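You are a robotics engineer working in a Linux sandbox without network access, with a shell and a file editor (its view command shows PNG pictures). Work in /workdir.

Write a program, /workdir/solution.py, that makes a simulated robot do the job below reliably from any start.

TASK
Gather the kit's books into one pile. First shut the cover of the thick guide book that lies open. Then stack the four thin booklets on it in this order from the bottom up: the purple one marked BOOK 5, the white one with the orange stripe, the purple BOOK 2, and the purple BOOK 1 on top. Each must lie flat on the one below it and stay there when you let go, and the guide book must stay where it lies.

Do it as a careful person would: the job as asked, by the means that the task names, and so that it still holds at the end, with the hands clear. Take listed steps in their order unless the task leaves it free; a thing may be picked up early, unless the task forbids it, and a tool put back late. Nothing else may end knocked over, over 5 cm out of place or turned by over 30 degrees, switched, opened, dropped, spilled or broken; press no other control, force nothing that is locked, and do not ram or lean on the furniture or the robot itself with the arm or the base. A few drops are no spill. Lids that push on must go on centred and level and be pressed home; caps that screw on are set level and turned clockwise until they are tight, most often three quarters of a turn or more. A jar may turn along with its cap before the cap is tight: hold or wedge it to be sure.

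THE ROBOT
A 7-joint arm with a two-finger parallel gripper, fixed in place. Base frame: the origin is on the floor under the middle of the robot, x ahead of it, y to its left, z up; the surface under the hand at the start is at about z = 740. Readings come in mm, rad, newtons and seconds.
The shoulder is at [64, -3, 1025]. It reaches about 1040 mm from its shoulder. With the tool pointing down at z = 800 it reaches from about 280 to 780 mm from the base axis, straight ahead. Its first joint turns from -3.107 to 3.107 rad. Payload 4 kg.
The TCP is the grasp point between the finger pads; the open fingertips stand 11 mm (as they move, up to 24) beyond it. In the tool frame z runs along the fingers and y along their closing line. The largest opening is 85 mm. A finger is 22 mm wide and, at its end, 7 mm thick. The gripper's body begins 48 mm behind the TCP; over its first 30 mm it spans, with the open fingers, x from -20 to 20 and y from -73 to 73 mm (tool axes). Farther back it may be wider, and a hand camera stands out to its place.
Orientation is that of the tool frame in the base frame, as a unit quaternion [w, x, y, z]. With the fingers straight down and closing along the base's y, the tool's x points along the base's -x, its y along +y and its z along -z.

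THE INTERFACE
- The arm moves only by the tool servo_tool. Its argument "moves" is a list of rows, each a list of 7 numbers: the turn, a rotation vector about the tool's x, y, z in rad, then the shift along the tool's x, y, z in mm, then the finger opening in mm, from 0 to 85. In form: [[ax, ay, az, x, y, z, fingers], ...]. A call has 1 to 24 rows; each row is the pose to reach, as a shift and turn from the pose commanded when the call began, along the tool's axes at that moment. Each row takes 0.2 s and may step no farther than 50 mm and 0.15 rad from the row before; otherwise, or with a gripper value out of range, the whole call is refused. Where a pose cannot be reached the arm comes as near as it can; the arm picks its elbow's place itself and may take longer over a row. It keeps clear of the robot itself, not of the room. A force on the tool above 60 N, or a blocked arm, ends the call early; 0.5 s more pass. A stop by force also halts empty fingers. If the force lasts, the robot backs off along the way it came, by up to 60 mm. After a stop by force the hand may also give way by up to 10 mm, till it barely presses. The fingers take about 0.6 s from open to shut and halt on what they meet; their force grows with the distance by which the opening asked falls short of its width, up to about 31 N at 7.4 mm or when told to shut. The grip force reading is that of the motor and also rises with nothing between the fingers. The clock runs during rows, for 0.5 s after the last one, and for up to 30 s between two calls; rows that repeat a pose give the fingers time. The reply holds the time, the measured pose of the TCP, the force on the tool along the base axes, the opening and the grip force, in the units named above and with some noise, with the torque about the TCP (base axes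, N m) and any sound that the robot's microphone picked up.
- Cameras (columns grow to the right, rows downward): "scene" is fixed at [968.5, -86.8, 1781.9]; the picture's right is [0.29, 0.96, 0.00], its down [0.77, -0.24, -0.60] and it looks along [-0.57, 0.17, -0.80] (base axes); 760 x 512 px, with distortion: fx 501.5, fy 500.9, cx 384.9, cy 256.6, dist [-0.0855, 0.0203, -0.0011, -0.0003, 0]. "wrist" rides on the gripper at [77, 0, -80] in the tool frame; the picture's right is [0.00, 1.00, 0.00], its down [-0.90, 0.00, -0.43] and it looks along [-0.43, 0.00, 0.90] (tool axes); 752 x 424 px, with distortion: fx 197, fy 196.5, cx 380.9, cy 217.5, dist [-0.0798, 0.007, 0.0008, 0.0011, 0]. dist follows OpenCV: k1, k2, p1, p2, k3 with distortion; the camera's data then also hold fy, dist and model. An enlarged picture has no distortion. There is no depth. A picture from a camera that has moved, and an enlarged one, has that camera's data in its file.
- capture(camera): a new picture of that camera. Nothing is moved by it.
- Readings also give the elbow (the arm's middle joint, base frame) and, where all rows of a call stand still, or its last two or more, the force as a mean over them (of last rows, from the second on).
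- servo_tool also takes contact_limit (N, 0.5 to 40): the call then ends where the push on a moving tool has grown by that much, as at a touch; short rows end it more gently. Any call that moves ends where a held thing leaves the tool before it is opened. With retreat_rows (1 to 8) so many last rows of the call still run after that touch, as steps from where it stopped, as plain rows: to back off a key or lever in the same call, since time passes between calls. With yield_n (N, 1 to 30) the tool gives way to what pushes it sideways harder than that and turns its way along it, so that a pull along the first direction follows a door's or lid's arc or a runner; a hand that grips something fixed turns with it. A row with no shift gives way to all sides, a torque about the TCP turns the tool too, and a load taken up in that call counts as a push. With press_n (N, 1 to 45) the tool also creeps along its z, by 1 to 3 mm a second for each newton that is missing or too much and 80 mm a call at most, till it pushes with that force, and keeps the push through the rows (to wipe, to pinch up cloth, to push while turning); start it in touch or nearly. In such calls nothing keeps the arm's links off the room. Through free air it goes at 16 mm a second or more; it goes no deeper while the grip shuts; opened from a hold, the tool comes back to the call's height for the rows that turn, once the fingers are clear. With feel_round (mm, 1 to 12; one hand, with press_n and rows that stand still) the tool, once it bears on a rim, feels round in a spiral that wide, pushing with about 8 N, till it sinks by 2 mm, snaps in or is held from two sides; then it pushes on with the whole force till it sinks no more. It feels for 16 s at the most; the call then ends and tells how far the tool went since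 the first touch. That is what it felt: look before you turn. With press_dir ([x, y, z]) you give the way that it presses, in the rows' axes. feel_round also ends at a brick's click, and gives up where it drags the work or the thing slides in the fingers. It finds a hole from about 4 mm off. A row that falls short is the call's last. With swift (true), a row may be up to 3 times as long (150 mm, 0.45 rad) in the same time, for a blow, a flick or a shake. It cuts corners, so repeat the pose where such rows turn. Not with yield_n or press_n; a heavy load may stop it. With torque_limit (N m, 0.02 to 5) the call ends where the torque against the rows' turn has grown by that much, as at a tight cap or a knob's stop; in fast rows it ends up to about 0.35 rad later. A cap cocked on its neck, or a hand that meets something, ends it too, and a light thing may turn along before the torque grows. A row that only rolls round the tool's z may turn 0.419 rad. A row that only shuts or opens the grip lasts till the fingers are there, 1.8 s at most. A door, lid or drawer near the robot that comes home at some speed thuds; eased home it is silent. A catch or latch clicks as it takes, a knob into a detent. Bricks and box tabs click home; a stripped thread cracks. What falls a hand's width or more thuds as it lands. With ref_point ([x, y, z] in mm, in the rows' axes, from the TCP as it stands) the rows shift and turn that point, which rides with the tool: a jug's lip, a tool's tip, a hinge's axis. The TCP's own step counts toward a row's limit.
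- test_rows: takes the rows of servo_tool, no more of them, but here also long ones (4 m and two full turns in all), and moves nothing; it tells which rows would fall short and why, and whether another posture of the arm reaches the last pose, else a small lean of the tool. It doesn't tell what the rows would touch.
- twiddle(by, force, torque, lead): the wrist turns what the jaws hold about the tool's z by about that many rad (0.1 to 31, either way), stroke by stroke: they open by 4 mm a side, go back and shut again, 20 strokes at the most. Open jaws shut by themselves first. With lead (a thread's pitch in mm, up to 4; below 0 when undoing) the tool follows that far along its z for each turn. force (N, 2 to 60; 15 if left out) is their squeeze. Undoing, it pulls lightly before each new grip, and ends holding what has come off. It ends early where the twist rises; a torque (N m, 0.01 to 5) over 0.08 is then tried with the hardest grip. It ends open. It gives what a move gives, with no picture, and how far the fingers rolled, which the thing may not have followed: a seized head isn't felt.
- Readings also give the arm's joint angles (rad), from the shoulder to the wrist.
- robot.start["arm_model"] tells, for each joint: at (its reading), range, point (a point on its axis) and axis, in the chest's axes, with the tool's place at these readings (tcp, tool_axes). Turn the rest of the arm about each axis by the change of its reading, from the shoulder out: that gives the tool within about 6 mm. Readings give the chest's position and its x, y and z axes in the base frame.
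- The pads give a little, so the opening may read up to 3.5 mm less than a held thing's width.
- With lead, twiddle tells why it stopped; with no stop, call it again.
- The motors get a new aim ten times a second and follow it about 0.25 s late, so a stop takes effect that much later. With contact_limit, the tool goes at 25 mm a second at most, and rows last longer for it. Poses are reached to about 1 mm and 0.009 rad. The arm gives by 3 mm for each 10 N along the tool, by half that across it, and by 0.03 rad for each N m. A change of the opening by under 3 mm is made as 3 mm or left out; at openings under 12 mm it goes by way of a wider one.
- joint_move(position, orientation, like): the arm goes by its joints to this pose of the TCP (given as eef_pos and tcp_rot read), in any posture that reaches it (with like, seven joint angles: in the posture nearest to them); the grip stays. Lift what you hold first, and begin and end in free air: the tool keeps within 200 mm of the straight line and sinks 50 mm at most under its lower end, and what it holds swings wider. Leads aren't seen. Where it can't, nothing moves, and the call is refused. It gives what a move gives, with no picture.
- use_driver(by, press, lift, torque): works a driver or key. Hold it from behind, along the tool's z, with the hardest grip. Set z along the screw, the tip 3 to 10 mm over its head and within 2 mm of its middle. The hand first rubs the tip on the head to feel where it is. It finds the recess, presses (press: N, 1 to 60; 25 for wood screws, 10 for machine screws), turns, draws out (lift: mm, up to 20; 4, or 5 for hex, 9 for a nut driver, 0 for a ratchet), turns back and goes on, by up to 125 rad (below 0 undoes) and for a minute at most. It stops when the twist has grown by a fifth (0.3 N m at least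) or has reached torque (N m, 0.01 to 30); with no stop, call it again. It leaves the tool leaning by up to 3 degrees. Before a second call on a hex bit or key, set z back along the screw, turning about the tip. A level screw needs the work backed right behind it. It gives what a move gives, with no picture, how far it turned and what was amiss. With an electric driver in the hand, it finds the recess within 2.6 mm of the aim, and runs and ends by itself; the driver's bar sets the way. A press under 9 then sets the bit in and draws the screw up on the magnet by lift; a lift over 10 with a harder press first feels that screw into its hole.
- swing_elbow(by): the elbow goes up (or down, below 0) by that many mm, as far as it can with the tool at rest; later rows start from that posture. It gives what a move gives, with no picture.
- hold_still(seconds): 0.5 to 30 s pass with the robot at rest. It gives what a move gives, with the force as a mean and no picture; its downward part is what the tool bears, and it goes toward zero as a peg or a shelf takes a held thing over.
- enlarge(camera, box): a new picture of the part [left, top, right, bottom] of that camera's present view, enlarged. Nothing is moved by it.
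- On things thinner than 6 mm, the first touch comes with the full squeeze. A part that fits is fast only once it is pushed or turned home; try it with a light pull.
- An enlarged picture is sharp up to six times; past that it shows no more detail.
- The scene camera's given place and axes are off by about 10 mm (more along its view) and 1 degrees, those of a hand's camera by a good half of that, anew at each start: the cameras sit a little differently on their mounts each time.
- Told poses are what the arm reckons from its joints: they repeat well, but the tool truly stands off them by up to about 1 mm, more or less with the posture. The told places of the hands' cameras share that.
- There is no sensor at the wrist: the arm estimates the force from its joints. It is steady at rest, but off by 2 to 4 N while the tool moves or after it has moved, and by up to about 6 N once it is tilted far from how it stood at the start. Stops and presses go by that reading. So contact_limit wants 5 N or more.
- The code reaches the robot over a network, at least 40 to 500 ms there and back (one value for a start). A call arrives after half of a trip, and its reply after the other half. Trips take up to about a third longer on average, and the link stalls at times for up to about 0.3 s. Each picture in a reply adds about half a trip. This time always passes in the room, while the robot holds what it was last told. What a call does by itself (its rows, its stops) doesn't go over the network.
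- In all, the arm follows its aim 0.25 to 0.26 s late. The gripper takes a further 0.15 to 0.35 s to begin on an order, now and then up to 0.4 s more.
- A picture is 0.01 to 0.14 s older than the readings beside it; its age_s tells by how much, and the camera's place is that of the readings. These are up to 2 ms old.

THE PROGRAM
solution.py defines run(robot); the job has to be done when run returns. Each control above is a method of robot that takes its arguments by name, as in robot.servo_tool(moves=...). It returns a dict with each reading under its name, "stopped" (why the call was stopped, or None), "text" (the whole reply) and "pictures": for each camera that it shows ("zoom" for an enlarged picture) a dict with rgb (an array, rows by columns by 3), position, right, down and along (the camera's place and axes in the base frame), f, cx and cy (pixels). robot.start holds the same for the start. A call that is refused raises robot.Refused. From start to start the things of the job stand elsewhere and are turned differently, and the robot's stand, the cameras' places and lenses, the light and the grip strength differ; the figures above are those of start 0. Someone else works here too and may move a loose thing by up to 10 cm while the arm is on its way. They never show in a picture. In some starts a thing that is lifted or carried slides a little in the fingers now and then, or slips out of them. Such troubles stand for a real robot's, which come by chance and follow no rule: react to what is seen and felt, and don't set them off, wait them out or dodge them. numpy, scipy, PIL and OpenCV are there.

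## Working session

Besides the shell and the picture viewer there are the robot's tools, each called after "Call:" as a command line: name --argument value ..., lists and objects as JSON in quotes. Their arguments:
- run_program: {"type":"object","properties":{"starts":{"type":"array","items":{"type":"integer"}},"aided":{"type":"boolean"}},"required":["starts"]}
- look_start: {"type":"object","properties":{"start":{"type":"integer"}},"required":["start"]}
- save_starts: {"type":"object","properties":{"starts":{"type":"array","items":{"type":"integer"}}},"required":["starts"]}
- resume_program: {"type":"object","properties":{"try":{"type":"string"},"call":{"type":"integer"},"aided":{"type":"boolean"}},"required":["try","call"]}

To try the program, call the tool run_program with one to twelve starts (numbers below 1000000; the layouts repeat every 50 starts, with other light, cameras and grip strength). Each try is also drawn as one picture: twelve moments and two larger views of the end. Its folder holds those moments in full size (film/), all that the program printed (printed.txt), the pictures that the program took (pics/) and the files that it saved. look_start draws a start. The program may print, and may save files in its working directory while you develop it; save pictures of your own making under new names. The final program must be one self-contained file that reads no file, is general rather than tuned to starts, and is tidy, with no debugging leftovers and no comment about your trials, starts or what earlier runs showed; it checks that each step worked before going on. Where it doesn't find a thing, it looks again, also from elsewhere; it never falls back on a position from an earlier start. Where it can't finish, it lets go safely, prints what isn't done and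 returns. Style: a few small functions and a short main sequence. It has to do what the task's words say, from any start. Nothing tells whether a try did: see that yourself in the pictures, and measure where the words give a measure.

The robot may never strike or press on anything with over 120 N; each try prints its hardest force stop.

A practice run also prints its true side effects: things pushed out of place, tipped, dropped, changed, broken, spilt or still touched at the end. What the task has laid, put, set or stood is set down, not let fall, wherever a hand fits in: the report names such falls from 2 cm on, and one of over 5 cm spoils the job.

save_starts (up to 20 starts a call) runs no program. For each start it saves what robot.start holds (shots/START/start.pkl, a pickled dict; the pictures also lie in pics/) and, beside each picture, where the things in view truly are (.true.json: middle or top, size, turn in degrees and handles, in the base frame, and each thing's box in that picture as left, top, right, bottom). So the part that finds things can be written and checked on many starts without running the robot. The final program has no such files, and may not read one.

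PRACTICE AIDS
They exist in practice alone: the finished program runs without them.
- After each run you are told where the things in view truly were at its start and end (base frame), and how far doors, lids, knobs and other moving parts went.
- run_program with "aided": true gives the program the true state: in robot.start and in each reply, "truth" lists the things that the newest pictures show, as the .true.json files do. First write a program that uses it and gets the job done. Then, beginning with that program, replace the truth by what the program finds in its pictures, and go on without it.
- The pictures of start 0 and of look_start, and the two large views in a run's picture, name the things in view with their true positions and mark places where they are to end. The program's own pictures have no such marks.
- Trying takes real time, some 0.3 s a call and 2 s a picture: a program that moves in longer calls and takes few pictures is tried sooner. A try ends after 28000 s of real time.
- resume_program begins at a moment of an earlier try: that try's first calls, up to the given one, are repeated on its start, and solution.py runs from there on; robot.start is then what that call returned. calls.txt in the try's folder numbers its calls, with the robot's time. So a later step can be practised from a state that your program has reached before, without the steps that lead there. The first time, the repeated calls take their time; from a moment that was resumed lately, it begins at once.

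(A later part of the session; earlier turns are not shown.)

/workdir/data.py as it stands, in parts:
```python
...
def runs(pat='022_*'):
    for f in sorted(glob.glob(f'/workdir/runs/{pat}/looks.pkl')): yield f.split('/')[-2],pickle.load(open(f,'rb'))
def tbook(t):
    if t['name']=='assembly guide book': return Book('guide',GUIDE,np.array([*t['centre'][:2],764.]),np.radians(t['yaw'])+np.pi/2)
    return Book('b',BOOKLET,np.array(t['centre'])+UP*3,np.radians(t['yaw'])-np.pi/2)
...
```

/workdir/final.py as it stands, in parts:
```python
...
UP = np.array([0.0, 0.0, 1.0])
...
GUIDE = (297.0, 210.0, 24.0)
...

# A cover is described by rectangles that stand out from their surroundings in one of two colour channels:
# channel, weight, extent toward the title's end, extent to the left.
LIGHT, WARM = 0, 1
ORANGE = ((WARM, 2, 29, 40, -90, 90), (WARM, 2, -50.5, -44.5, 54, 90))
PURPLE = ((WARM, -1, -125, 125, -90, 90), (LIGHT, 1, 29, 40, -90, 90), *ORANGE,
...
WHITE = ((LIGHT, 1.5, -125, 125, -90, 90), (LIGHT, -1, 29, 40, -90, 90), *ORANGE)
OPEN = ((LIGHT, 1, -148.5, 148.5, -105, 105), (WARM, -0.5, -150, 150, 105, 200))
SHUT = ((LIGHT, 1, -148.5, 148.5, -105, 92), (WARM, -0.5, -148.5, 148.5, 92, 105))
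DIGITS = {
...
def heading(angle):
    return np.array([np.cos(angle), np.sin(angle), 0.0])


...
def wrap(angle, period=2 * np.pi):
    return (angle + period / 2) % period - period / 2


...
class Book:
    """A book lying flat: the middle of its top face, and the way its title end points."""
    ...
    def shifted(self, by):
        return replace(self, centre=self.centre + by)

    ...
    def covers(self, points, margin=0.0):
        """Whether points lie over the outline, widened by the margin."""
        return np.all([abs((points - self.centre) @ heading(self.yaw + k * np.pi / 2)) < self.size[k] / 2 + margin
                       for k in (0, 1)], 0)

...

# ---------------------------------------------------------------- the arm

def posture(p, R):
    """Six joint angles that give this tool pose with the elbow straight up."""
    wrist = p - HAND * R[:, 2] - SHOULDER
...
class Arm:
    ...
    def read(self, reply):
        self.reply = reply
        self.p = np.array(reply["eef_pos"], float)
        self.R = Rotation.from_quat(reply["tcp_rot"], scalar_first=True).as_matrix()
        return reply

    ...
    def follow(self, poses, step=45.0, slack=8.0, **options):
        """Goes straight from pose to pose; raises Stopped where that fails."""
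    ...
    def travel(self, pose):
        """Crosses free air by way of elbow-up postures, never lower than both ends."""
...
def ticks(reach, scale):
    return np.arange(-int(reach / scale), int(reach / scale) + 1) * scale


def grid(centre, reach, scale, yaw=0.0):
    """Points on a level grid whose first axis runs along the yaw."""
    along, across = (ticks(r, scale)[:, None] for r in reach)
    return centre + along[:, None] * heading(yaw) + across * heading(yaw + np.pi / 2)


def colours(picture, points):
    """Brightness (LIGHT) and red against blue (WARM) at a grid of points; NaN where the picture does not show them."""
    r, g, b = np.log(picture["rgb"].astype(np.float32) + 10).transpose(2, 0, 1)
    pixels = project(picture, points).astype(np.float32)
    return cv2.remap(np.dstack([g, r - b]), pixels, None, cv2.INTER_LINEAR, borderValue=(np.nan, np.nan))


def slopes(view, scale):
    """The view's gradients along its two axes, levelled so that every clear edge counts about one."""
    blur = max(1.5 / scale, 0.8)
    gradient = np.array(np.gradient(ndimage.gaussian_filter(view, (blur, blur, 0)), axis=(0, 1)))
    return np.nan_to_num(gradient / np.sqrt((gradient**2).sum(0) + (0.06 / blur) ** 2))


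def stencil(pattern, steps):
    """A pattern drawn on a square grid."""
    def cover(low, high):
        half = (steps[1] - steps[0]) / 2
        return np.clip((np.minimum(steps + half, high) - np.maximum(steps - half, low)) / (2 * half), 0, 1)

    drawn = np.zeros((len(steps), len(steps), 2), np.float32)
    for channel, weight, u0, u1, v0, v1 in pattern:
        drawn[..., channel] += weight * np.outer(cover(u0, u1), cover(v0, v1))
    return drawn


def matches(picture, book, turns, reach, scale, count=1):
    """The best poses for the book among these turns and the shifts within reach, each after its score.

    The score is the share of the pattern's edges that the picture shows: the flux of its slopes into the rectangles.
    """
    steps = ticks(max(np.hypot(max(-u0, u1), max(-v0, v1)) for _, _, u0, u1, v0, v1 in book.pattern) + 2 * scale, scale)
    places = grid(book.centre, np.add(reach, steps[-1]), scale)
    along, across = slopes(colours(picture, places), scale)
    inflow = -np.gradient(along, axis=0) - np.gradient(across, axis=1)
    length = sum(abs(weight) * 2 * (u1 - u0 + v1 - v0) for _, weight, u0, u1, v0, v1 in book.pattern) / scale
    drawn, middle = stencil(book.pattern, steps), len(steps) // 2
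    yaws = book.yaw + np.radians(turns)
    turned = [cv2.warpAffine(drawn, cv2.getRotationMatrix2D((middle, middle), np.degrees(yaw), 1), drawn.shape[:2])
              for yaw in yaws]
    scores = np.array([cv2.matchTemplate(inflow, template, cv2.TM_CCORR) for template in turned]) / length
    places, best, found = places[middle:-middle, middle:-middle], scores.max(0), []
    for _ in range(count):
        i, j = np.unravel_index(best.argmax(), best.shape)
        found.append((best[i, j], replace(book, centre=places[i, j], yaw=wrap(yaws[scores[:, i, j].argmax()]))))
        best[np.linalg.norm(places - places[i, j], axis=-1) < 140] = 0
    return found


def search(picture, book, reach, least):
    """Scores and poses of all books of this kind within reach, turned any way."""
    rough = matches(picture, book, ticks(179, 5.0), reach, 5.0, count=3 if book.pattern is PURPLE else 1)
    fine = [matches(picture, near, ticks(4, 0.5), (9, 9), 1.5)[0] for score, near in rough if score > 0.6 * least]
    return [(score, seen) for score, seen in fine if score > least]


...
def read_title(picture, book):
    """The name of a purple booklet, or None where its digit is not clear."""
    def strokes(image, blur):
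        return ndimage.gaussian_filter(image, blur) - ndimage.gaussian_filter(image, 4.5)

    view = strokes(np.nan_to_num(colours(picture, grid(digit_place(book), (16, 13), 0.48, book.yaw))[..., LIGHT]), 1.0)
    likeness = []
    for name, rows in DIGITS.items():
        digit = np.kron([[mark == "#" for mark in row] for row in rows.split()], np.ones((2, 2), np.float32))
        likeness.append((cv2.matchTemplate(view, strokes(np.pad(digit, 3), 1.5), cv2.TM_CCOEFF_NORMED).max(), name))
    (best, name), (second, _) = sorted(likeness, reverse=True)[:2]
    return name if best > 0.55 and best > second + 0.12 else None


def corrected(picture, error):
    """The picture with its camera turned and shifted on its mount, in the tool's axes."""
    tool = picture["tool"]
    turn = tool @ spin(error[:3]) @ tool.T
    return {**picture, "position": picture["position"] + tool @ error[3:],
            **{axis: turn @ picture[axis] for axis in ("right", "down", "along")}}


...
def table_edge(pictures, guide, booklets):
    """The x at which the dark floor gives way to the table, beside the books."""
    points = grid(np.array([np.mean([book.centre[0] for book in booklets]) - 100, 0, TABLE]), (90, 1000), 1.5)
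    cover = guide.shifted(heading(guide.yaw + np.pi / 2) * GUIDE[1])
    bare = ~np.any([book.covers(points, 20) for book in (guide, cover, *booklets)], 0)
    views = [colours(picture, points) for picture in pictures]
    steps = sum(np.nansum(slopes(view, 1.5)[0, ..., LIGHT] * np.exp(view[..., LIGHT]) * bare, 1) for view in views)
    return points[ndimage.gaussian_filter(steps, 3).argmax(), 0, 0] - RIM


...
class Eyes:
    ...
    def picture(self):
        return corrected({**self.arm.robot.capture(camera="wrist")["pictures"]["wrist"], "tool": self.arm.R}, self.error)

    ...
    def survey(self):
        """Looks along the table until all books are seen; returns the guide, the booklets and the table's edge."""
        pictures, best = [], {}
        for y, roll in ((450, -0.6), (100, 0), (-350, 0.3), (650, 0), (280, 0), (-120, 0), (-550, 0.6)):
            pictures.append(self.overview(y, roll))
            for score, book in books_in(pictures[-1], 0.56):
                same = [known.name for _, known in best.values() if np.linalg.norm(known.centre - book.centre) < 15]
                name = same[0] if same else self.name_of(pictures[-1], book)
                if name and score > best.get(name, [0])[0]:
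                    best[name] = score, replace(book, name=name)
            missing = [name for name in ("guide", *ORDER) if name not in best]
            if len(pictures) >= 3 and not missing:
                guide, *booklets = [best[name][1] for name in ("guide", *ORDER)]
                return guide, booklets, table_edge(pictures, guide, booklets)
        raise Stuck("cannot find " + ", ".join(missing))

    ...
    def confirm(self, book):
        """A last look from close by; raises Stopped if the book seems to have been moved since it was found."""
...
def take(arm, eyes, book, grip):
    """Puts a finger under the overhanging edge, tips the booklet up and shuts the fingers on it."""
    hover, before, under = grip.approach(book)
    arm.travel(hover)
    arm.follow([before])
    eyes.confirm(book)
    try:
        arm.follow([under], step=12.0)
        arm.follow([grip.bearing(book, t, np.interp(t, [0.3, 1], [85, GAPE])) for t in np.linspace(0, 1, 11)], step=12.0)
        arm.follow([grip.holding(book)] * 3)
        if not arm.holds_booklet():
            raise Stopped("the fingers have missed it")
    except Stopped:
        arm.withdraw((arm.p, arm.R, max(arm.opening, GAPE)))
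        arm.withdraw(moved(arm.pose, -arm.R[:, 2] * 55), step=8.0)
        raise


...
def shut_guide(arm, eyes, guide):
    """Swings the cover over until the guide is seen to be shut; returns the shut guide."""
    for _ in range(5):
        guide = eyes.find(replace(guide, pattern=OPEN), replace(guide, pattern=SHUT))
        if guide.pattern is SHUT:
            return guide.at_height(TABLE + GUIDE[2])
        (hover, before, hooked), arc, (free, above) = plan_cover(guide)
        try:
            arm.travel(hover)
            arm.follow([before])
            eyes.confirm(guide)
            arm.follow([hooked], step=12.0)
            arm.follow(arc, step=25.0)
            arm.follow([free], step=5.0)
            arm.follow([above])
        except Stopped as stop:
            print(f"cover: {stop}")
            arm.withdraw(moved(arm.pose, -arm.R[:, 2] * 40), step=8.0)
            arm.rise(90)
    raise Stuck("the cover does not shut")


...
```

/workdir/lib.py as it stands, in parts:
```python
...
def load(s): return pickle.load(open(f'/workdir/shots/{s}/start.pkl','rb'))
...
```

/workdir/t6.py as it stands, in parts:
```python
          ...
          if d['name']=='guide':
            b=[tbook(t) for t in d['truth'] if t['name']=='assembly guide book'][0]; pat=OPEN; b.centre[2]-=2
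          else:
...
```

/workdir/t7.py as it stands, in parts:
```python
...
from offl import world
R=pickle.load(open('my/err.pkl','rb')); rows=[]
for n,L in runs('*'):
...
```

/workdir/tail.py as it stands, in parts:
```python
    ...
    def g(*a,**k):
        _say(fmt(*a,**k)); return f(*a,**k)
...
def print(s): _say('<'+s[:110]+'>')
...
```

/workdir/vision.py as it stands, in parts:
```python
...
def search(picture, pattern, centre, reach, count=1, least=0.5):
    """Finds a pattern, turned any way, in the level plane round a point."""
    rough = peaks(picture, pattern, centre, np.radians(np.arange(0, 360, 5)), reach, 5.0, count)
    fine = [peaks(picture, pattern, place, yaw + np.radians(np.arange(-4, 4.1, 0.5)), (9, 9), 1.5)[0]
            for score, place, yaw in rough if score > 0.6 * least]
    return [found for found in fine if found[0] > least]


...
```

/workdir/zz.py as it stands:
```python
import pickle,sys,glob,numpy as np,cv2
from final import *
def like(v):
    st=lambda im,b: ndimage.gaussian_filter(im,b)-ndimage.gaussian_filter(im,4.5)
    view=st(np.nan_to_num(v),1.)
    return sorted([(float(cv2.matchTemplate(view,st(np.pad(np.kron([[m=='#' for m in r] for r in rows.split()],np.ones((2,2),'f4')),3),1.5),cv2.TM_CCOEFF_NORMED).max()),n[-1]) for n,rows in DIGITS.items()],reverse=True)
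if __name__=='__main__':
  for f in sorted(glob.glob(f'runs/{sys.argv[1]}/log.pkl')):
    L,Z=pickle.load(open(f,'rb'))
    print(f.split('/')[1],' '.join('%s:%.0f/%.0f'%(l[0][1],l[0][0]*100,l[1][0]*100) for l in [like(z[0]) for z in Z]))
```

View /workdir/my/t.png

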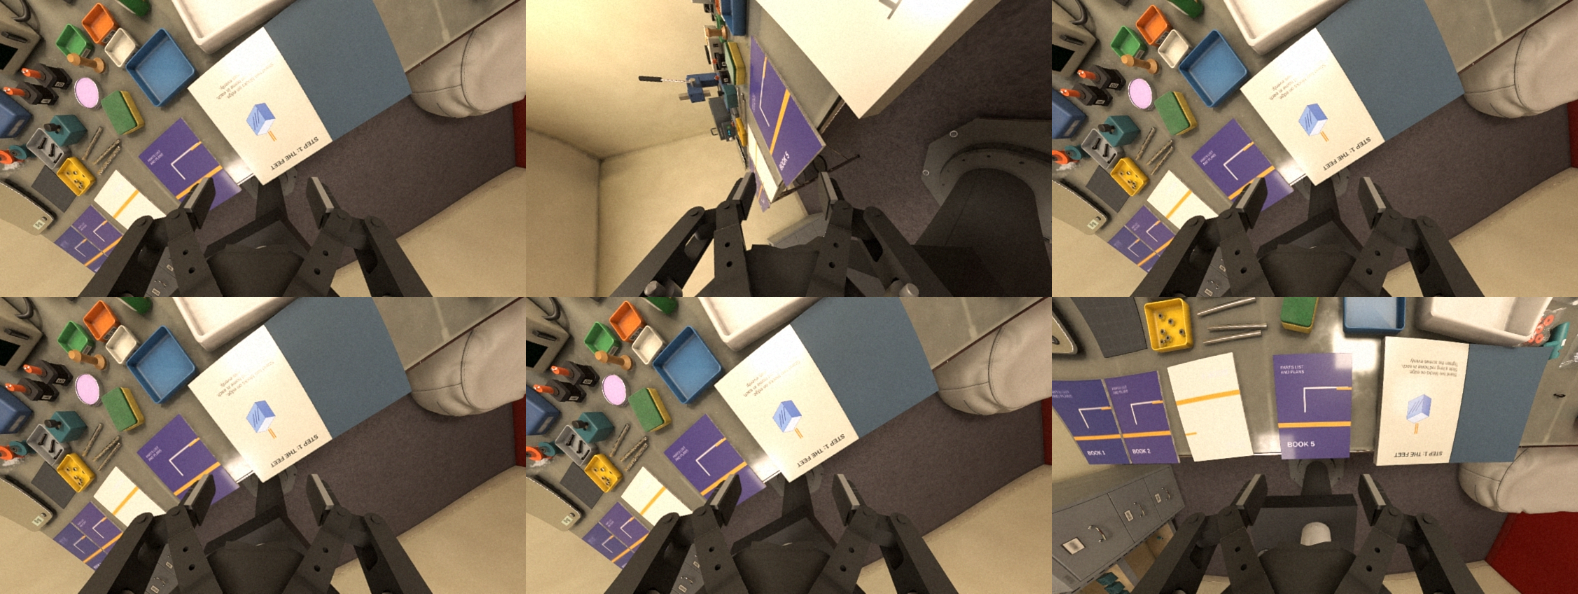

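```bash
cd /workdir; python - <<'EOF'
s=open('final.py').read()
s=s.replace("ticks(179, 5.0)","np.arange(0, 360, 5)")
s=s.replace("in one of two colour channels","in a colour channel")
s=s.replace("LIGHT, WARM = 0, 1\n","LIGHT, WARM, TEAL = 0, 1, 2\n")
s=s.replace("(WARM, -0.5, -150, 150, 105, 200)","(TEAL, 1, -150, 150, 105, 200)").replace("(WARM, -0.5, -148.5, 148.5, 92, 105)","(TEAL, 1, -148.5, 148.5, 92, 105)")
s=s.replace('''"""Brightness (LIGHT) and red against blue (WARM) at a grid of points; NaN where the picture does not show them."""''','''"""Green (LIGHT), red against blue (WARM) and green against red (TEAL) at a grid of points; NaN where unseen."""''')
s=s.replace("np.dstack([g, r - b]), pixels, None, cv2.INTER_LINEAR, borderValue=(np.nan, np.nan))","np.dstack([g, r - b, g - r]), pixels, None, cv2.INTER_LINEAR, borderValue=(np.nan,) * 3)")
s=s.replace("drawn = np.zeros((len(steps), len(steps), 2), np.float32)","drawn = np.zeros((len(steps), len(steps), 3), np.float32)")
s=s.replace('''    along, across = slopes(colours(picture, places), scale)
''','''    channels = sorted({rectangle[0] for rectangle in book.pattern})
    along, across = slopes(colours(picture, places)[..., channels], scale)
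''').replace("drawn, middle = stencil(book.pattern, steps), len(steps) // 2","drawn, middle = stencil(book.pattern, steps)[..., channels], len(steps) // 2")
s=s.replace('''            arm.travel(hover)
            arm.follow([before])
            eyes.confirm(guide)
''','''            arm.travel(hover)
            eyes.confirm(guide)
            arm.follow([before])
''')
open('final.py','w').write(s)
EOF
cat > t9.py <<'EOF'
import pickle,glob,time,numpy as np,data
from final import *
R=pickle.load(open('my/err.pkl','rb'))
def rep(n,pic,g,op):
    o=[]
    for pat in ((OPEN,SHUT) if op else (SHUT,OPEN)):
        for flip in (0,np.pi):
            o.append('%.2f'%matches(pic,replace(g,pattern=pat,yaw=g.yaw+flip),ticks(2,1.),(21,21),1.5)[0][0])
    r=search(pic,replace(g,pattern=OPEN if op else SHUT,yaw=0.03),(160,320),.3)
    fr=[np.nanmedian(colours(pic,grid(g.centre+heading(g.yaw+np.pi/2)*v,(120,60),5.,g.yaw))[...,TEAL]) for v in (0,190,-190)]
    print(n,'open' if op else 'shut',o,'search',[(round(float(s),2),round(np.linalg.norm(b.centre-g.centre)),round(np.degrees(wrap(b.yaw-g.yaw)))) for s,b in r],np.round(fr,2))
for n,L in data.runs('*'):
    if n not in R: continue
    for d in L:
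        if d['tag']=='look' and d['name']=='guide':
            b=[data.tbook(t) for t in d['truth'] if t['name']=='assembly guide book'][0]; op=[t for t in d['truth'] if 'cover' in t['name']][0]['now']>90
            rep(n,corrected({**d['pic'],'tool':d['R']},R[n]),Book('guide',GUIDE,OPEN,b.centre-UP*2,b.yaw),op)
L,Z=pickle.load(open(f'runs/026_start6/log.pkl','rb'))
rep('6',L[7]['pic'],Book('guide',GUIDE,OPEN,np.array([450,-270,762.]),np.pi),True)
EOF
python t9.py
```

```text
012_start8 open ['0.58', '0.45', '0.47', '0.45'] search [(0.58, 2, 0)] [-0.02  0.09 -0.14]
012_start8 shut ['0.64', '0.48', '0.39', '0.32'] search [(0.64, 2, 0)] [-0.04 -0.09 -0.14]
014_start27 open ['0.54', '0.41', '0.42', '0.39'] search [(0.55, 3, 0)] [-0.04  0.1  -0.06]
014_start27 shut ['0.62', '0.43', '0.39', '0.32'] search [(0.61, 4, 0)] [-0.04 -0.13 -0.06]
019_start9 open ['0.60', '0.46', '0.48', '0.46'] search [(0.6, 0, 0)] [-0.03  0.11 -0.09]
019_start9 shut ['0.68', '0.50', '0.37', '0.36'] search [(0.68, 2, 0)] [-0.03 -0.07 -0.08]
022_start0 open ['0.57', '0.43', '0.46', '0.41'] search [(0.58, 2, 0)] [-0.03  0.12 -0.06]
022_start0 shut ['0.64', '0.44', '0.37', '0.39'] search [(0.65, 2, 0)] [-0.02 -0.12 -0.06]
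022_start1 open ['0.62', '0.47', '0.50', '0.44'] search [(0.62, 2, 0)] [-0.03  0.12 -0.12]
022_start1 shut ['0.69', '0.51', '0.41', '0.34'] search [(0.69, 2, 0)] [-0.02 -0.07 -0.12]
022_start17 open ['0.61', '0.47', '0.50', '0.43'] search [(0.6, 2, 0)] [ 0.    0.15 -0.08]
022_start17 shut ['0.66', '0.49', '0.40', '0.33'] search [(0.65, 3, 0)] [ 0.   -0.04 -0.08]
022_start2 open ['0.53', '0.40', '0.42', '0.38'] search [(0.53, 2, 0)] [-0.02  0.1  -0.07]
022_start2 shut ['0.57', '0.40', '0.34', '0.39'] search [(0.56, 2, 0)] [-0.04 -0.14 -0.07]
022_start3 open ['0.60', '0.45', '0.47', '0.47'] search [(0.59, 0, 0)] [-0.01  0.09 -0.16]
022_start3 shut ['0.67', '0.49', '0.39', '0.33'] search [(0.66, 2, 0)] [-0.04 -0.09 -0.15]
022_start30 open ['0.62', '0.48', '0.49', '0.44'] search [(0.61, 2, 0)] [-0.04  0.11 -0.14]
022_start30 shut ['0.64', '0.48', '0.37', '0.34'] search [(0.64, 3, 0)] [-0.03 -0.06 -0.14]
6 open ['0.62', '0.46', '0.48', '0.47'] search [(0.61, 2, 0)] [-0.05  0.07 -0.18]
```

```bash
cd /workdir; sed -i 's/np.dstack(\[g, r - b, g - r\])/np.dstack([g, r - b, 3 * (g - r)])/; s/books_in(pictures\[-1\], 0.56)/books_in(pictures[-1], 0.5)/' final.py; python t9.py | cut -c1-110;  cat final.py tail.py > solution.py; python zz.py '026_*'
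```

```text
012_start8 open ['0.67', '0.40', '0.54', '0.51'] search [(0.66, 2, 0)] [-0.06  0.27 -0.43]
012_start8 shut ['0.74', '0.44', '0.43', '0.31'] search [(0.74, 2, 0)] [-0.13 -0.27 -0.41]
014_start27 open ['0.64', '0.38', '0.48', '0.43'] search [(0.64, 2, 0)] [-0.11  0.31 -0.17]
014_start27 shut ['0.71', '0.40', '0.44', '0.32'] search [(0.71, 4, 0)] [-0.11 -0.4  -0.17]
019_start9 open ['0.69', '0.41', '0.54', '0.52'] search [(0.68, 2, 0)] [-0.08  0.32 -0.26]
019_start9 shut ['0.78', '0.46', '0.41', '0.33'] search [(0.78, 2, 0)] [-0.1  -0.21 -0.25]
022_start0 open ['0.67', '0.39', '0.53', '0.45'] search [(0.68, 2, 0)] [-0.09  0.37 -0.18]
022_start0 shut ['0.74', '0.41', '0.41', '0.37'] search [(0.75, 2, 0)] [-0.07 -0.35 -0.18]
022_start1 open ['0.71', '0.43', '0.57', '0.48'] search [(0.71, 2, 0)] [-0.09  0.36 -0.36]
022_start1 shut ['0.81', '0.49', '0.46', '0.31'] search [(0.8, 2, 0)] [-0.07 -0.2  -0.36]
022_start17 open ['0.70', '0.43', '0.57', '0.47'] search [(0.7, 2, 0)] [ 0.01  0.44 -0.25]
022_start17 shut ['0.77', '0.47', '0.46', '0.30'] search [(0.76, 2, 0)] [ 0.   -0.11 -0.25]
022_start2 open ['0.62', '0.36', '0.48', '0.43'] search [(0.63, 2, 0)] [-0.07  0.3  -0.22]
022_start2 shut ['0.67', '0.38', '0.37', '0.36'] search [(0.67, 2, 0)] [-0.12 -0.41 -0.22]
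022_start3 open ['0.69', '0.39', '0.53', '0.53'] search [(0.68, 0, 0)] [-0.04  0.26 -0.47]
022_start3 shut ['0.78', '0.44', '0.44', '0.32'] search [(0.77, 2, 0)] [-0.12 -0.26 -0.46]
022_start30 open ['0.71', '0.44', '0.56', '0.49'] search [(0.7, 2, 0)] [-0.11  0.34 -0.42]
022_start30 shut ['0.75', '0.45', '0.42', '0.30'] search [(0.75, 2, 0)] [-0.09 -0.19 -0.42]
6 open ['0.70', '0.40', '0.55', '0.55'] search [(0.69, 2, 0)] [-0.14  0.21 -0.53]
026_start4 1:95/59 5:91/46 2:92/50 5:93/44 5:91/44 5:92/45 2:92/51 2:91/51 2:91/51 1:95/57 1:95/57 1:95/56 1:96/56
026_start6 1:96/53 5:92/44 2:91/53 2:35/31 5:93/44 5:93/45 5:95/45 2:92/52 2:92/51 2:94/52 1:96/51 1:94/53 1:95/51 1:94/51 1:93/52 1:95/51
026_start7 5:93/45 1:96/50 2:94/51 5:92/43 5:92/44 5:94/45 2:93/52 2:92/52 2:92/52 1:95/52 1:94/52 1:96/52
```

```bash
cd /workdir; python - <<'EOF'
s=open('final.py').read()
s=s.replace("best > 0.55 and best > second + 0.12","best > 0.65 and best > second + 0.18")
s=s.replace('''def corrected(picture, error):''','''def cover_lies_out(picture, guide):
    """Whether the blue-grey inside of the guide's cover shows beside its hinge."""
    top, beside = [colours(picture, grid(book.centre, (120, 60), 5.0, guide.yaw)) for book in (guide, open_cover(guide))]
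    return np.nanmedian(beside[..., TEAL]) > np.nanmedian(top[..., TEAL]) + 0.18


def corrected(picture, error):''')
s=s.replace('''    cover = guide.shifted(heading(guide.yaw + np.pi / 2) * GUIDE[1])
    bare = ~np.any([book.covers(points, 20) for book in (guide, cover, *booklets)], 0)''','''    bare = ~np.any([book.covers(points, 20) for book in (guide, open_cover(guide), *booklets)], 0)''')
s=s.replace('''

# ---------------------------------------------------------------- the arm
''','''

def open_cover(guide):
    """The place that the guide's cover takes up while it lies open."""
    return guide.shifted(heading(guide.yaw + np.pi / 2) * GUIDE[1])


# ---------------------------------------------------------------- the arm
''')
s=s.replace("        if guide.pattern is SHUT:\n","        if guide.pattern is SHUT and not cover_lies_out(eyes.picture(), guide):\n")
open('final.py','w').write(s)
EOF
cat final.py tail.py > solution.py; python -c "import solution"
```

```text
(no output)
```

Call:
run_program --starts '[6,8,10,11,12,13,14,15,16,18]'

```text
start 6: the program ran to its end; ended at 422 s after 159 calls; force stops 0; side effects: none; picture: runs/027_start6/film.png
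truly, at the start (base frame, mm): guide book cover middle [450.0, -480.0, 772.0], turned to 175.0 degrees (shut 0.0, open 175.0); plan booklet middle [440.0, -10.0, 743.0], turned -90.0 degrees; assembly guide book middle [450.0, -270.0, 751.0], turned 90.0 degrees; plan booklet middle [451.0, 257.0, 743.0], turned 95.0 degrees; plan booklet middle [440.0, 480.0, 743.0], turned -90.0 degrees; plan booklet middle [440.0, 670.0, 743.0], turned -90.0 degrees
truly, at the end (base frame, mm): guide book cover middle [450.0, -270.0, 763.0], turned to -0.0 degrees (shut 0.0, open 175.0); assembly guide book middle [450.0, -270.0, 751.0], turned 90.0 degrees; plan booklet middle [453.0, -272.0, 773.0], turned 90.0 degrees; plan booklet middle [455.0, -268.0, 778.0], turned -89.0 degrees; plan booklet middle [453.0, -269.0, 784.0], turned -89.0 degrees; finished parts tray middle [670.0, -140.0, 754.0], turned -90.0 degrees; plate cleaner spray trigger middle [800.0, -190.0, 920.0], turned to -0.0 degrees (shut 0.0, open 20.0); sponge middle [665.0, 15.0, 756.0]
truly, parts that move: guide book cover turns from 0 (shut) to 175 (open) degrees: 175 at the start, -0 to 175 on the way, -0 at the end; plate cleaner spray trigger turns from 0 (shut) to 20 (open) degrees: -0 at the start, -0 to -0 on the way, -0 at the end; parts scale tare button slides from 0 (shut) to 2 (open) mm: -0 at the start, -0 to -0 on the way, -0 at the end; dryer dial turns from -45 (shut) to 45 (open) degrees: -45 at the start, -45 to -45 on the way, -45 at the end; orange pulley bearing slides from 0 (shut) to 6 (open) mm: 0 at the start, 0 to 0 on the way, 0 at the end
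? n7 edge 334.5 err[ 6  7 -8] [-2 0 0] [2 0 0] 
5: [2 -2 0] slide -27 -50 [2 2 8] lift a0 s48 t-8 [10 0 0^] 
t: [0 0 0] slide -38 -300 [0 0 -1] lift a0 s48 t-4 [10 -2 -1^] 
2: [0 0 0] slide -26 -540 [2 25 -1] lift a-56 s48 t1 [14 2 0^] 
1: [0 0 0] slide -26 -730 [6 268 -4] slideR -3 -260 [0 5 2] lift a-28 s48 t2 [10 0 1^] <The guide is shut and the four booklets are stacked on it.> t420

start 8: the program ran to its end; ended at 423 s after 175 calls; force stops 0; side effects: none; picture: runs/027_start8/film.png
truly, at the start (base frame, mm): guide book cover middle [500.0, -480.0, 772.0], turned to 175.0 degrees (shut 0.0, open 175.0); plan booklet middle [509.0, 25.0, 743.0], turned 19.0 degrees; assembly guide book middle [500.0, -270.0, 751.0], turned 90.0 degrees; plan booklet middle [490.0, 290.0, 743.0], turned -90.0 degrees; plan booklet middle [490.0, 480.0, 743.0], turned -90.0 degrees; plan booklet middle [490.0, 670.0, 743.0], turned -90.0 degrees
truly, at the end (base frame, mm): guide book cover middle [500.0, -271.0, 763.0], turned to -0.0 degrees (shut 0.0, open 175.0); plan booklet middle [499.0, -275.0, 767.0], turned -93.0 degrees; assembly guide book middle [500.0, -271.0, 751.0], turned 90.0 degrees; plan booklet middle [503.0, -274.0, 773.0], turned -90.0 degrees; plan booklet middle [494.0, -271.0, 778.0], turned -90.0 degrees; plan booklet middle [498.0, -273.0, 784.0], turned -90.0 degrees; finished parts tray middle [720.0, -140.0, 754.0], turned -90.0 degrees; plate cleaner spray trigger middle [850.0, -190.0, 920.0], turned to -0.0 degrees (shut 0.0, open 20.0); sponge middle [715.0, 15.0, 756.0]
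truly, parts that move: guide book cover turns from 0 (shut) to 175 (open) degrees: 175 at the start, -0 to 175 on the way, -0 at the end; plate cleaner spray trigger turns from 0 (shut) to 20 (open) degrees: -0 at the start, -0 to -0 on the way, -0 at the end; foot block jaw slides from 0 (shut) to 3 (open) mm: 3 at the start, 3 to 3 on the way, 3 at the end; parts scale tare button slides from 0 (shut) to 2 (open) mm: -0 at the start, -0 to -0 on the way, -0 at the end
n7 edge 380.4 err[-4 -2  7] [0 0 0] [0 -2 0] 
5: [2 -2 0] NUDGE -84 -0 -20 [-82 -2 -19] slide -3 30 [0 -2 0] lift a0 s-48 t-91 [-2 -12 -4^] 
t: [0 0 0] slide -28 -350 [2 10 13] lift a0 s35 t-13 [15 14 7^] NUDGE -6 -14 -7 [-4 -16 -7^] 
2: [2 0 0] slide -30 -540 [-4 26 0] lift a-28 s48 t0 [2 2 0^] 
1: [2 -2 0] slide -30 -730 [3 260 -5] slideR 1 -250 [3 0 -1] lift a-56 s48 t6 [5 -2 0^] <The guide is shut and the four booklets are stacked on it.> t421

start 10: the program ran to its end; ended at 389 s after 157 calls; force stops 0; side effects: none; picture: runs/027_start10/film.png
truly, at the start (base frame, mm): guide book cover middle [400.0, -480.0, 772.0], turned to 175.0 degrees (shut 0.0, open 175.0); plan booklet middle [390.0, -10.0, 743.0], turned -90.0 degrees; assembly guide book middle [400.0, -270.0, 751.0], turned 90.0 degrees; plan booklet middle [401.0, 242.0, 743.0], turned 90.0 degrees; plan booklet middle [390.0, 480.0, 743.0], turned -90.0 degrees; plan booklet middle [390.0, 670.0, 743.0], turned -90.0 degrees
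truly, at the end (base frame, mm): guide book cover middle [400.0, -270.0, 763.0], turned to -0.0 degrees (shut 0.0, open 175.0); plan booklet middle [399.0, -268.0, 767.0], turned -90.0 degrees; assembly guide book middle [400.0, -270.0, 751.0], turned 90.0 degrees; plan booklet middle [398.0, -269.0, 773.0], turned 90.0 degrees; plan booklet middle [399.0, -267.0, 778.0], turned -89.0 degrees; plan booklet middle [398.0, -269.0, 784.0], turned -89.0 degrees; finished parts tray middle [620.0, -140.0, 754.0], turned -90.0 degrees; plate cleaner spray trigger middle [750.0, -190.0, 920.0], turned to -0.0 degrees (shut 0.0, open 20.0); sponge middle [615.0, 15.0, 756.0]
truly, parts that move: guide book cover turns from 0 (shut) to 175 (open) degrees: 175 at the start, -0 to 175 on the way, -0 at the end; plate cleaner spray trigger turns from 0 (shut) to 20 (open) degrees: -0 at the start, -0 to -0 on the way, -0 at the end; parts scale tare button slides from 0 (shut) to 2 (open) mm: -0 at the start, -0 to -0 on the way, -0 at the end; dryer dial turns from -45 (shut) to 45 (open) degrees: -45 at the start, -45 to -45 on the way, -45 at the end; orange pulley bearing slides from 0 (shut) to 6 (open) mm: 0 at the start, 0 to 0 on the way, 0 at the end
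n7 edge 283.0 err[-1 -4  4] [0 0 0] [2 0 0] 
5: [0 -2 0] slide -27 -50 [2 4 9] lift a0 s48 t-9 [5 2 0^] 
t: [2 0 0] slide -41 -300 [0 0 0] lift a-28 s48 t0 [5 0 0^] 
2: [2 0 0] slide -29 -540 [0 24 0] lift a-56 s48 t0 [4 2 2^] 
1: [2 0 0] slide -29 -730 [2 222 -2] slideR 1 -210 [0 2 2] lift a-56 s48 t0 [6 2 0^] <The guide is shut and the four booklets are stacked on it.> t388

start 11: the program ran to its end; ended at 418 s after 167 calls; force stops 0; side effects: none; picture: runs/027_start11/film.png
truly, at the start (base frame, mm): guide book cover middle [450.0, -430.0, 772.0], turned to 175.0 degrees (shut 0.0, open 175.0); plan booklet middle [437.0, 15.0, 743.0], turned -82.0 degrees; assembly guide book middle [450.0, -220.0, 751.0], turned 90.0 degrees; plan booklet middle [441.0, 260.0, 743.0], turned 101.0 degrees; plan booklet middle [440.0, 530.0, 743.0], turned -90.0 degrees; plan booklet middle [440.0, 720.0, 743.0], turned -90.0 degrees
truly, at the end (base frame, mm): guide book cover middle [450.0, -220.0, 763.0], turned to -0.0 degrees (shut 0.0, open 175.0); assembly guide book middle [450.0, -220.0, 751.0], turned 90.0 degrees; plan booklet middle [448.0, -220.0, 773.0], turned 90.0 degrees; plan booklet middle [445.0, -221.0, 778.0], turned -90.0 degrees; plan booklet middle [443.0, -221.0, 784.0], turned -90.0 degrees; finished parts tray middle [670.0, -90.0, 754.0], turned -90.0 degrees; sponge middle [665.0, 65.0, 756.0]
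truly, parts that move: guide book cover turns from 0 (shut) to 175 (open) degrees: 175 at the start, -0 to 175 on the way, -0 at the end; plate cleaner spray trigger turns from 0 (shut) to 20 (open) degrees: -0 at the start, -0 to -0 on the way, -0 at the end; parts scale tare button slides from 0 (shut) to 2 (open) mm: -0 at the start, -0 to -0 on the way, -0 at the end
n7 edge 331.0 err[  5   1 -16] [-2 2 0] [2 0 0] 
5: [0 2 -0] slide -30 -10 [3 2 -0] lift a-56 s48 t-7 [-2 0 1^] 
t: [0 0 0] slide -39 -240 [2 5 -2] lift a-56 s48 t-9 [6 0 0^] 
2: [0 2 0] slide -29 -540 [0 198 0] slideR -0 -190 [0 4 -1] lift a-56 s48 t1 [3 0 0^] 
1: [0 0 0] slide -29 -730 [-2 220 0] slideR 1 -220 [2 0 -2] lift a-56 s48 t2 [0 -2 0^] <The guide is shut and the four booklets are stacked on it.> t416

start 12: the program ran to its end; ended at 432 s after 165 calls; force stops 0; side effects: none; picture: runs/027_start12/film.png
truly, at the start (base frame, mm): guide book cover middle [197.0, -397.0, 772.0], turned to 175.0 degrees (shut 0.0, open 175.0); plan booklet middle [371.0, -51.0, 743.0], turned -171.0 degrees; assembly guide book middle [405.0, -367.0, 751.0], turned 8.0 degrees; plan booklet middle [394.0, 198.0, 743.0], turned 88.0 degrees; plan booklet middle [390.0, 430.0, 743.0], turned -90.0 degrees; plan booklet middle [390.0, 620.0, 743.0], turned -90.0 degrees
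truly, at the end (base frame, mm): guide book cover middle [405.0, -369.0, 763.0], turned to -0.0 degrees (shut 0.0, open 175.0); plan booklet middle [398.0, -370.0, 767.0], turned -171.0 degrees; assembly guide book middle [405.0, -369.0, 751.0], turned 9.0 degrees; plan booklet middle [405.0, -372.0, 773.0], turned 9.0 degrees; plan booklet middle [405.0, -372.0, 778.0], turned -171.0 degrees; plan booklet middle [403.0, -370.0, 784.0], turned -171.0 degrees; finished parts tray middle [620.0, -190.0, 754.0], turned -90.0 degrees; plate cleaner spray trigger middle [750.0, -240.0, 920.0], turned to -0.0 degrees (shut 0.0, open 20.0); spare nut bag middle [521.0, -652.0, 749.0], turned -90.0 degrees; sponge middle [615.0, -35.0, 756.0]
truly, parts that move: guide book cover turns from 0 (shut) to 175 (open) degrees: 175 at the start, -0 to 175 on the way, -0 at the end; plate cleaner spray trigger turns from 0 (shut) to 20 (open) degrees: -0 at the start, -0 to -0 on the way, -0 at the end; foot block jaw slides from 0 (shut) to 3 (open) mm: 3 at the start, 3 to 3 on the way, 3 at the end; parts scale tare button slides from 0 (shut) to 2 (open) mm: -0 at the start, -0 to -0 on the way, -0 at the end; teal pulley bearing slides from 0 (shut) to 6 (open) mm: 0 at the start, 0 to 0 on the way, 0 at the end
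n7 edge 281.0 err[  2   2 -10] [0 2 0] [0 -4 1] 
5: [0 0 -0] slide -45 -30 [2 4 -5] lift a0 s48 t5 [3 2 0^] 
t: [0 0 0] slide -33 -130 [0 4 0] lift a0 s-48 t-79 [2 -12 0^] 
2: [0 0 0] slide -28 -350 [2 8 0] lift a0 s-48 t-81 [2 -10 1^] 
1: [0 0 0] slide -27 -540 <BOOK 1: it has been moved> [38 -52 0] slide -65 -490 [46 48 2] slideR -47 130 [3 -2 -2] lift a0 s-48 t-82 [-0 -8 0^] <The guide is shut and the four booklets are stacked on it.> t429

start 13: the program ran to its end; ended at 403 s after 148 calls; force stops 0; side effects: none; picture: runs/027_start13/film.png
truly, at the start (base frame, mm): guide book cover middle [167.0, -324.0, 772.0], turned to 175.0 degrees (shut 0.0, open 175.0); plan booklet middle [398.0, -34.0, 743.0], turned -103.0 degrees; assembly guide book middle [377.0, -327.0, 751.0], turned -1.0 degrees; plan booklet middle [390.0, 290.0, 743.0], turned -90.0 degrees; plan booklet middle [390.0, 480.0, 743.0], turned -90.0 degrees; plan booklet middle [375.0, 713.0, 743.0], turned -88.0 degrees
truly, at the end (base frame, mm): guide book cover middle [377.0, -329.0, 763.0], turned to -0.0 degrees (shut 0.0, open 175.0); plan booklet middle [374.0, -331.0, 767.0], turned 180.0 degrees; assembly guide book middle [377.0, -329.0, 751.0], turned 0.0 degrees; plan booklet middle [373.0, -332.0, 773.0], turned 179.0 degrees; plan booklet middle [372.0, -332.0, 778.0], turned 178.0 degrees; plan booklet middle [372.0, -331.0, 784.0], turned 179.0 degrees; finished parts tray middle [620.0, -140.0, 754.0], turned -90.0 degrees; plate cleaner spray trigger middle [750.0, -190.0, 920.0], turned to -0.0 degrees (shut 0.0, open 20.0); spare nut bag middle [521.0, -602.0, 749.0], turned -90.0 degrees
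truly, parts that move: guide book cover turns from 0 (shut) to 175 (open) degrees: 175 at the start, -0 to 175 on the way, -0 at the end; plate cleaner spray trigger turns from 0 (shut) to 20 (open) degrees: -0 at the start, -0 to -0 on the way, -0 at the end; parts scale tare button slides from 0 (shut) to 2 (open) mm: -0 at the start, -0 to -0 on the way, -0 at the end; foot block jaw slides from 0 (shut) to 3 (open) mm: 3 at the start, 3 to 3 on the way, 3 at the end
n7 edge 283.5 err[ 2 -4 -8] [0 0 0] [-2 -4 0] 
5: [0 -2 0] slide -36 90 [3 -4 -0] lift a0 s-35 t-77 [-2 -10 0^] 
t: [0 0 0] slide -25 -210 [2 4 -1] lift a0 s-48 t-89 [-3 -8 0^] 
2: [0 -2 0] slide -25 -400 [0 0 0] lift a0 s-48 t-90 [-4 -10 -2^] 
1: [2 -2 0] slide -10 -510 [4 15 2] lift a0 s-48 t-94 [-4 -10 -1^] <The guide is shut and the four booklets are stacked on it.> t401

start 14: the program ran to its end; ended at 439 s after 173 calls; force stops 0; side effects: none; picture: runs/027_start14/film.png
truly, at the start (base frame, mm): guide book cover middle [500.0, -480.0, 772.0], turned to 175.0 degrees (shut 0.0, open 175.0); plan booklet middle [529.0, 1.0, 743.0], turned -178.0 degrees; assembly guide book middle [500.0, -270.0, 751.0], turned 90.0 degrees; plan booklet middle [490.0, 290.0, 743.0], turned -90.0 degrees; plan booklet middle [490.0, 480.0, 743.0], turned -90.0 degrees; plan booklet middle [490.0, 670.0, 743.0], turned -90.0 degrees
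truly, at the end (base frame, mm): guide book cover middle [500.0, -270.0, 763.0], turned to -0.0 degrees (shut 0.0, open 175.0); plan booklet middle [501.0, -265.0, 767.0], turned 90.0 degrees; assembly guide book middle [500.0, -270.0, 751.0], turned 90.0 degrees; plan booklet middle [506.0, -266.0, 773.0], turned -87.0 degrees; plan booklet middle [500.0, -271.0, 778.0], turned -89.0 degrees; plan booklet middle [498.0, -268.0, 784.0], turned -88.0 degrees; finished parts tray middle [720.0, -140.0, 754.0], turned -90.0 degrees; plate cleaner spray trigger middle [850.0, -190.0, 920.0], turned to -0.0 degrees (shut 0.0, open 20.0); sponge middle [715.0, 15.0, 756.0]
truly, parts that move: guide book cover turns from 0 (shut) to 175 (open) degrees: 175 at the start, -0 to 175 on the way, -0 at the end; plate cleaner spray trigger turns from 0 (shut) to 20 (open) degrees: -0 at the start, -0 to -0 on the way, -0 at the end; parts scale tare button slides from 0 (shut) to 2 (open) mm: -0 at the start, -0 to -0 on the way, -0 at the end
? n7 edge 380.2 err[-5  0  4] [-2 -2 0] [0 0 0] 
5: [0 -2 0] slide -105 50 [0 -2 -2] lift a0 s-48 t-90 [2 -3 0^] 
t: [0 0 0] slide -30 -350 [2 152 0] slideR -2 -150 <white booklet: it has been moved> [38 -42 0] slideR -40 -110 [0 2 0] lift a0 s48 t0 [4 5 3^] 
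2: [0 -2 0] slide -31 -540 [0 26 0] lift a-28 s48 t0 [8 -2 2^] 
1: [0 0 0] slide -31 -730 [4 262 6] slideR -4 -250 [2 5 -2] lift a0 s48 t-4 [6 4 2^] <The guide is shut and the four booklets are stacked on it.> t436

start 15: the program ran to its end; ended at 412 s after 164 calls; force stops 0; side effects: none; picture: runs/027_start15/film.png
truly, at the start (base frame, mm): guide book cover middle [450.0, -480.0, 772.0], turned to 175.0 degrees (shut 0.0, open 175.0); plan booklet middle [426.0, 8.0, 743.0], turned 90.0 degrees; assembly guide book middle [450.0, -270.0, 751.0], turned 90.0 degrees; plan booklet middle [440.0, 290.0, 743.0], turned -90.0 degrees; plan booklet middle [440.0, 480.0, 743.0], turned -90.0 degrees; plan booklet middle [440.0, 670.0, 743.0], turned -90.0 degrees
truly, at the end (base frame, mm): guide book cover middle [450.0, -270.0, 763.0], turned to -0.0 degrees (shut 0.0, open 175.0); plan booklet middle [449.0, -271.0, 767.0], turned 90.0 degrees; assembly guide book middle [450.0, -270.0, 751.0], turned 90.0 degrees; plan booklet middle [453.0, -271.0, 778.0], turned -90.0 degrees; plan booklet middle [447.0, -272.0, 784.0], turned -90.0 degrees; finished parts tray middle [670.0, -140.0, 754.0], turned -90.0 degrees; plate cleaner spray trigger middle [800.0, -190.0, 920.0], turned to -0.0 degrees (shut 0.0, open 20.0); sponge middle [665.0, 15.0, 756.0]
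truly, parts that move: guide book cover turns from 0 (shut) to 175 (open) degrees: 175 at the start, -0 to 175 on the way, -0 at the end; plate cleaner spray trigger turns from 0 (shut) to 20 (open) degrees: -0 at the start, -0 to -0 on the way, -0 at the end; parts scale tare button slides from 0 (shut) to 2 (open) mm: -0 at the start, -0 to -0 on the way, -0 at the end; inner tension screw turns from 0 (shut) to 1080 (open) degrees: 0 at the start, 0 to 0 on the way, 0 at the end; inner tension plunger slides from 0 (shut) to 2 (open) mm: 0 at the start, 0 to 0 on the way, 0 at the end
n7 edge 332.6 err[ 3 -1 -2] [0 0 0] [0 -2 0] 
5: [2 -2 0] slide -14 -70 [2 5 7] lift a0 s48 t-7 [5 -0 0^] 
t: [2 0 0] slide -27 -350 <white booklet: it has been moved> [28 -25 0] slide -55 -320 [2 6 0] lift a-28 s48 t0 [2 0 0^] 
2: [2 0 0] slide -27 -540 [0 26 0] lift a-56 s48 t0 [12 0 0^] 
1: [2 2 0] slide -27 -730 [0 214 -1] slideR 0 -210 [0 2 0] lift a-28 s48 t1 [5 -2 0^] <The guide is shut and the four booklets are stacked on it.> t410

start 16: the program ran to its end; ended at 429 s after 176 calls; force stops 0; side effects: none; picture: runs/027_start16/film.png
truly, at the start (base frame, mm): guide book cover middle [450.0, -430.0, 772.0], turned to 175.0 degrees (shut 0.0, open 175.0); plan booklet middle [440.0, 40.0, 743.0], turned -90.0 degrees; assembly guide book middle [450.0, -220.0, 751.0], turned 90.0 degrees; plan booklet middle [481.0, 296.0, 743.0], turned 176.0 degrees; plan booklet middle [440.0, 530.0, 743.0], turned -90.0 degrees; plan booklet middle [440.0, 720.0, 743.0], turned -90.0 degrees
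truly, at the end (base frame, mm): guide book cover middle [450.0, -220.0, 763.0], turned to -0.0 degrees (shut 0.0, open 175.0); plan booklet middle [442.0, -221.0, 767.0], turned -90.0 degrees; assembly guide book middle [450.0, -220.0, 751.0], turned 90.0 degrees; plan booklet middle [450.0, -221.0, 773.0], turned 90.0 degrees; plan booklet middle [457.0, -218.0, 778.0], turned -90.0 degrees; plan booklet middle [452.0, -224.0, 784.0], turned -91.0 degrees; finished parts tray middle [670.0, -90.0, 754.0], turned -90.0 degrees; plate cleaner spray trigger middle [800.0, -140.0, 920.0], turned to -0.0 degrees (shut 0.0, open 20.0); sponge middle [665.0, 65.0, 756.0]
truly, parts that move: guide book cover turns from 0 (shut) to 175 (open) degrees: 175 at the start, -0 to 175 on the way, -0 at the end; plate cleaner spray trigger turns from 0 (shut) to 20 (open) degrees: -0 at the start, -0 to -0 on the way, -0 at the end; foot block jaw slides from 0 (shut) to 3 (open) mm: 3 at the start, 3 to 3 on the way, 3 at the end; parts scale tare button slides from 0 (shut) to 2 (open) mm: -0 at the start, -0 to -0 on the way, -0 at the end
n7 edge 330.6 err[1 5 3] [0 2 0] [0 -2 0] 
5: [0 -2 0] slide -29 -50 [0 0 0] lift a-56 s48 t0 [2 0 0^] 
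t: [2 2 0] slide -106 -200 [2 5 -0] lift a0 s-35 t-85 [-2 -10 0^] 
2: [0 2 0] slide -29 -540 [2 32 0] slideR -2 -30 [2 3 -1] lift a-56 s48 t1 [6 0 1^] 
1: [2 0 0] slide -29 -730 [0 212 0] slideR -0 -210 [0 196 0] slideR 0 -200 [2 2 -2] lift a-56 s48 t2 [10 -4 -1^] <The guide is shut and the four booklets are stacked on it.> t426

start 18: the program ran to its end; ended at 388 s after 166 calls; force stops 0; side effects: none; picture: runs/027_start18/film.png
truly, at the start (base frame, mm): guide book cover middle [400.0, -530.0, 772.0], turned to 175.0 degrees (shut 0.0, open 175.0); plan booklet middle [390.0, -60.0, 743.0], turned -90.0 degrees; assembly guide book middle [400.0, -320.0, 751.0], turned 90.0 degrees; plan booklet middle [354.0, 181.0, 743.0], turned 7.0 degrees; plan booklet middle [390.0, 430.0, 743.0], turned -90.0 degrees; plan booklet middle [411.0, 637.0, 743.0], turned 86.0 degrees; short steel rod middle [566.0, 125.0, 745.0], turned -55.0 degrees; short steel rod middle [587.0, 111.0, 745.0], turned 162.0 degrees; clamp thumb screw middle [700.0, 128.0, 798.0], turned -90.0 degrees; short steel rod middle [635.0, 133.0, 745.0], turned -5.0 degrees; large steel nut middle [591.0, 248.0, 747.0], turned -76.0 degrees; sponge middle [615.0, -35.0, 756.0]; large steel nut middle [583.0, 287.0, 747.0], turned -36.0 degrees; yellow nut tray middle [605.0, 275.0, 751.0], turned -90.0 degrees; rod foot block middle [700.0, 150.0, 762.0], turned -90.0 degrees; large steel nut middle [577.0, 305.0, 747.0], turned -53.0 degrees
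truly, at the end (base frame, mm): guide book cover middle [400.0, -320.0, 763.0], turned to -0.0 degrees (shut 0.0, open 175.0); plan booklet middle [403.0, -318.0, 767.0], turned -91.0 degrees; assembly guide book middle [400.0, -320.0, 751.0], turned 90.0 degrees; plan booklet middle [402.0, -334.0, 773.0], turned -93.0 degrees; plan booklet middle [399.0, -320.0, 778.0], turned -90.0 degrees; plan booklet middle [398.0, -321.0, 784.0], turned 90.0 degrees; finished parts tray middle [620.0, -190.0, 754.0], turned -90.0 degrees; sponge middle [615.0, -35.0, 756.0]
truly, parts that move: guide book cover turns from 0 (shut) to 175 (open) degrees: 175 at the start, -0 to 175 on the way, -0 at the end; second motor shaft turns from 0 (shut) to 360 (open) degrees: 0 at the start, 0 to 0 on the way, 0 at the end; parts scale tare button slides from 0 (shut) to 2 (open) mm: -0 at the start, -0 to -0 on the way, -0 at the end; plate cleaner spray trigger turns from 0 (shut) to 20 (open) degrees: -0 at the start, -0 to -0 on the way, -0 at the end; dryer dial turns from -45 (shut) to 45 (open) degrees: -45 at the start, -45 to -45 on the way, -45 at the end
n7 edge 282.6 err[-5 -1 -2] [-2 0 0] [2 0 0] 
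5: [0 -2 0] slide -27 -50 [2 2 -1] lift a0 s48 t1 [25 24 0^] NUDGE -16 -24 0 [-15 -20 -2^] 
t: [-2 0 0] NUDGE -26 -0 -7 [-25 4 0] lift a0 s-48 t-97 [-2 -22 -4^] 
2: [0 0 0] slide -27 -540 [0 27 0] lift a0 s48 t0 [5 0 0^] 
1: [0 0 0] slide -47 -730 [0 216 -2] slideR 1 -220 [0 2 -0] lift a-28 s48 t7 [6 0 0^] <The guide is shut and the four booklets are stacked on it.> t386
```

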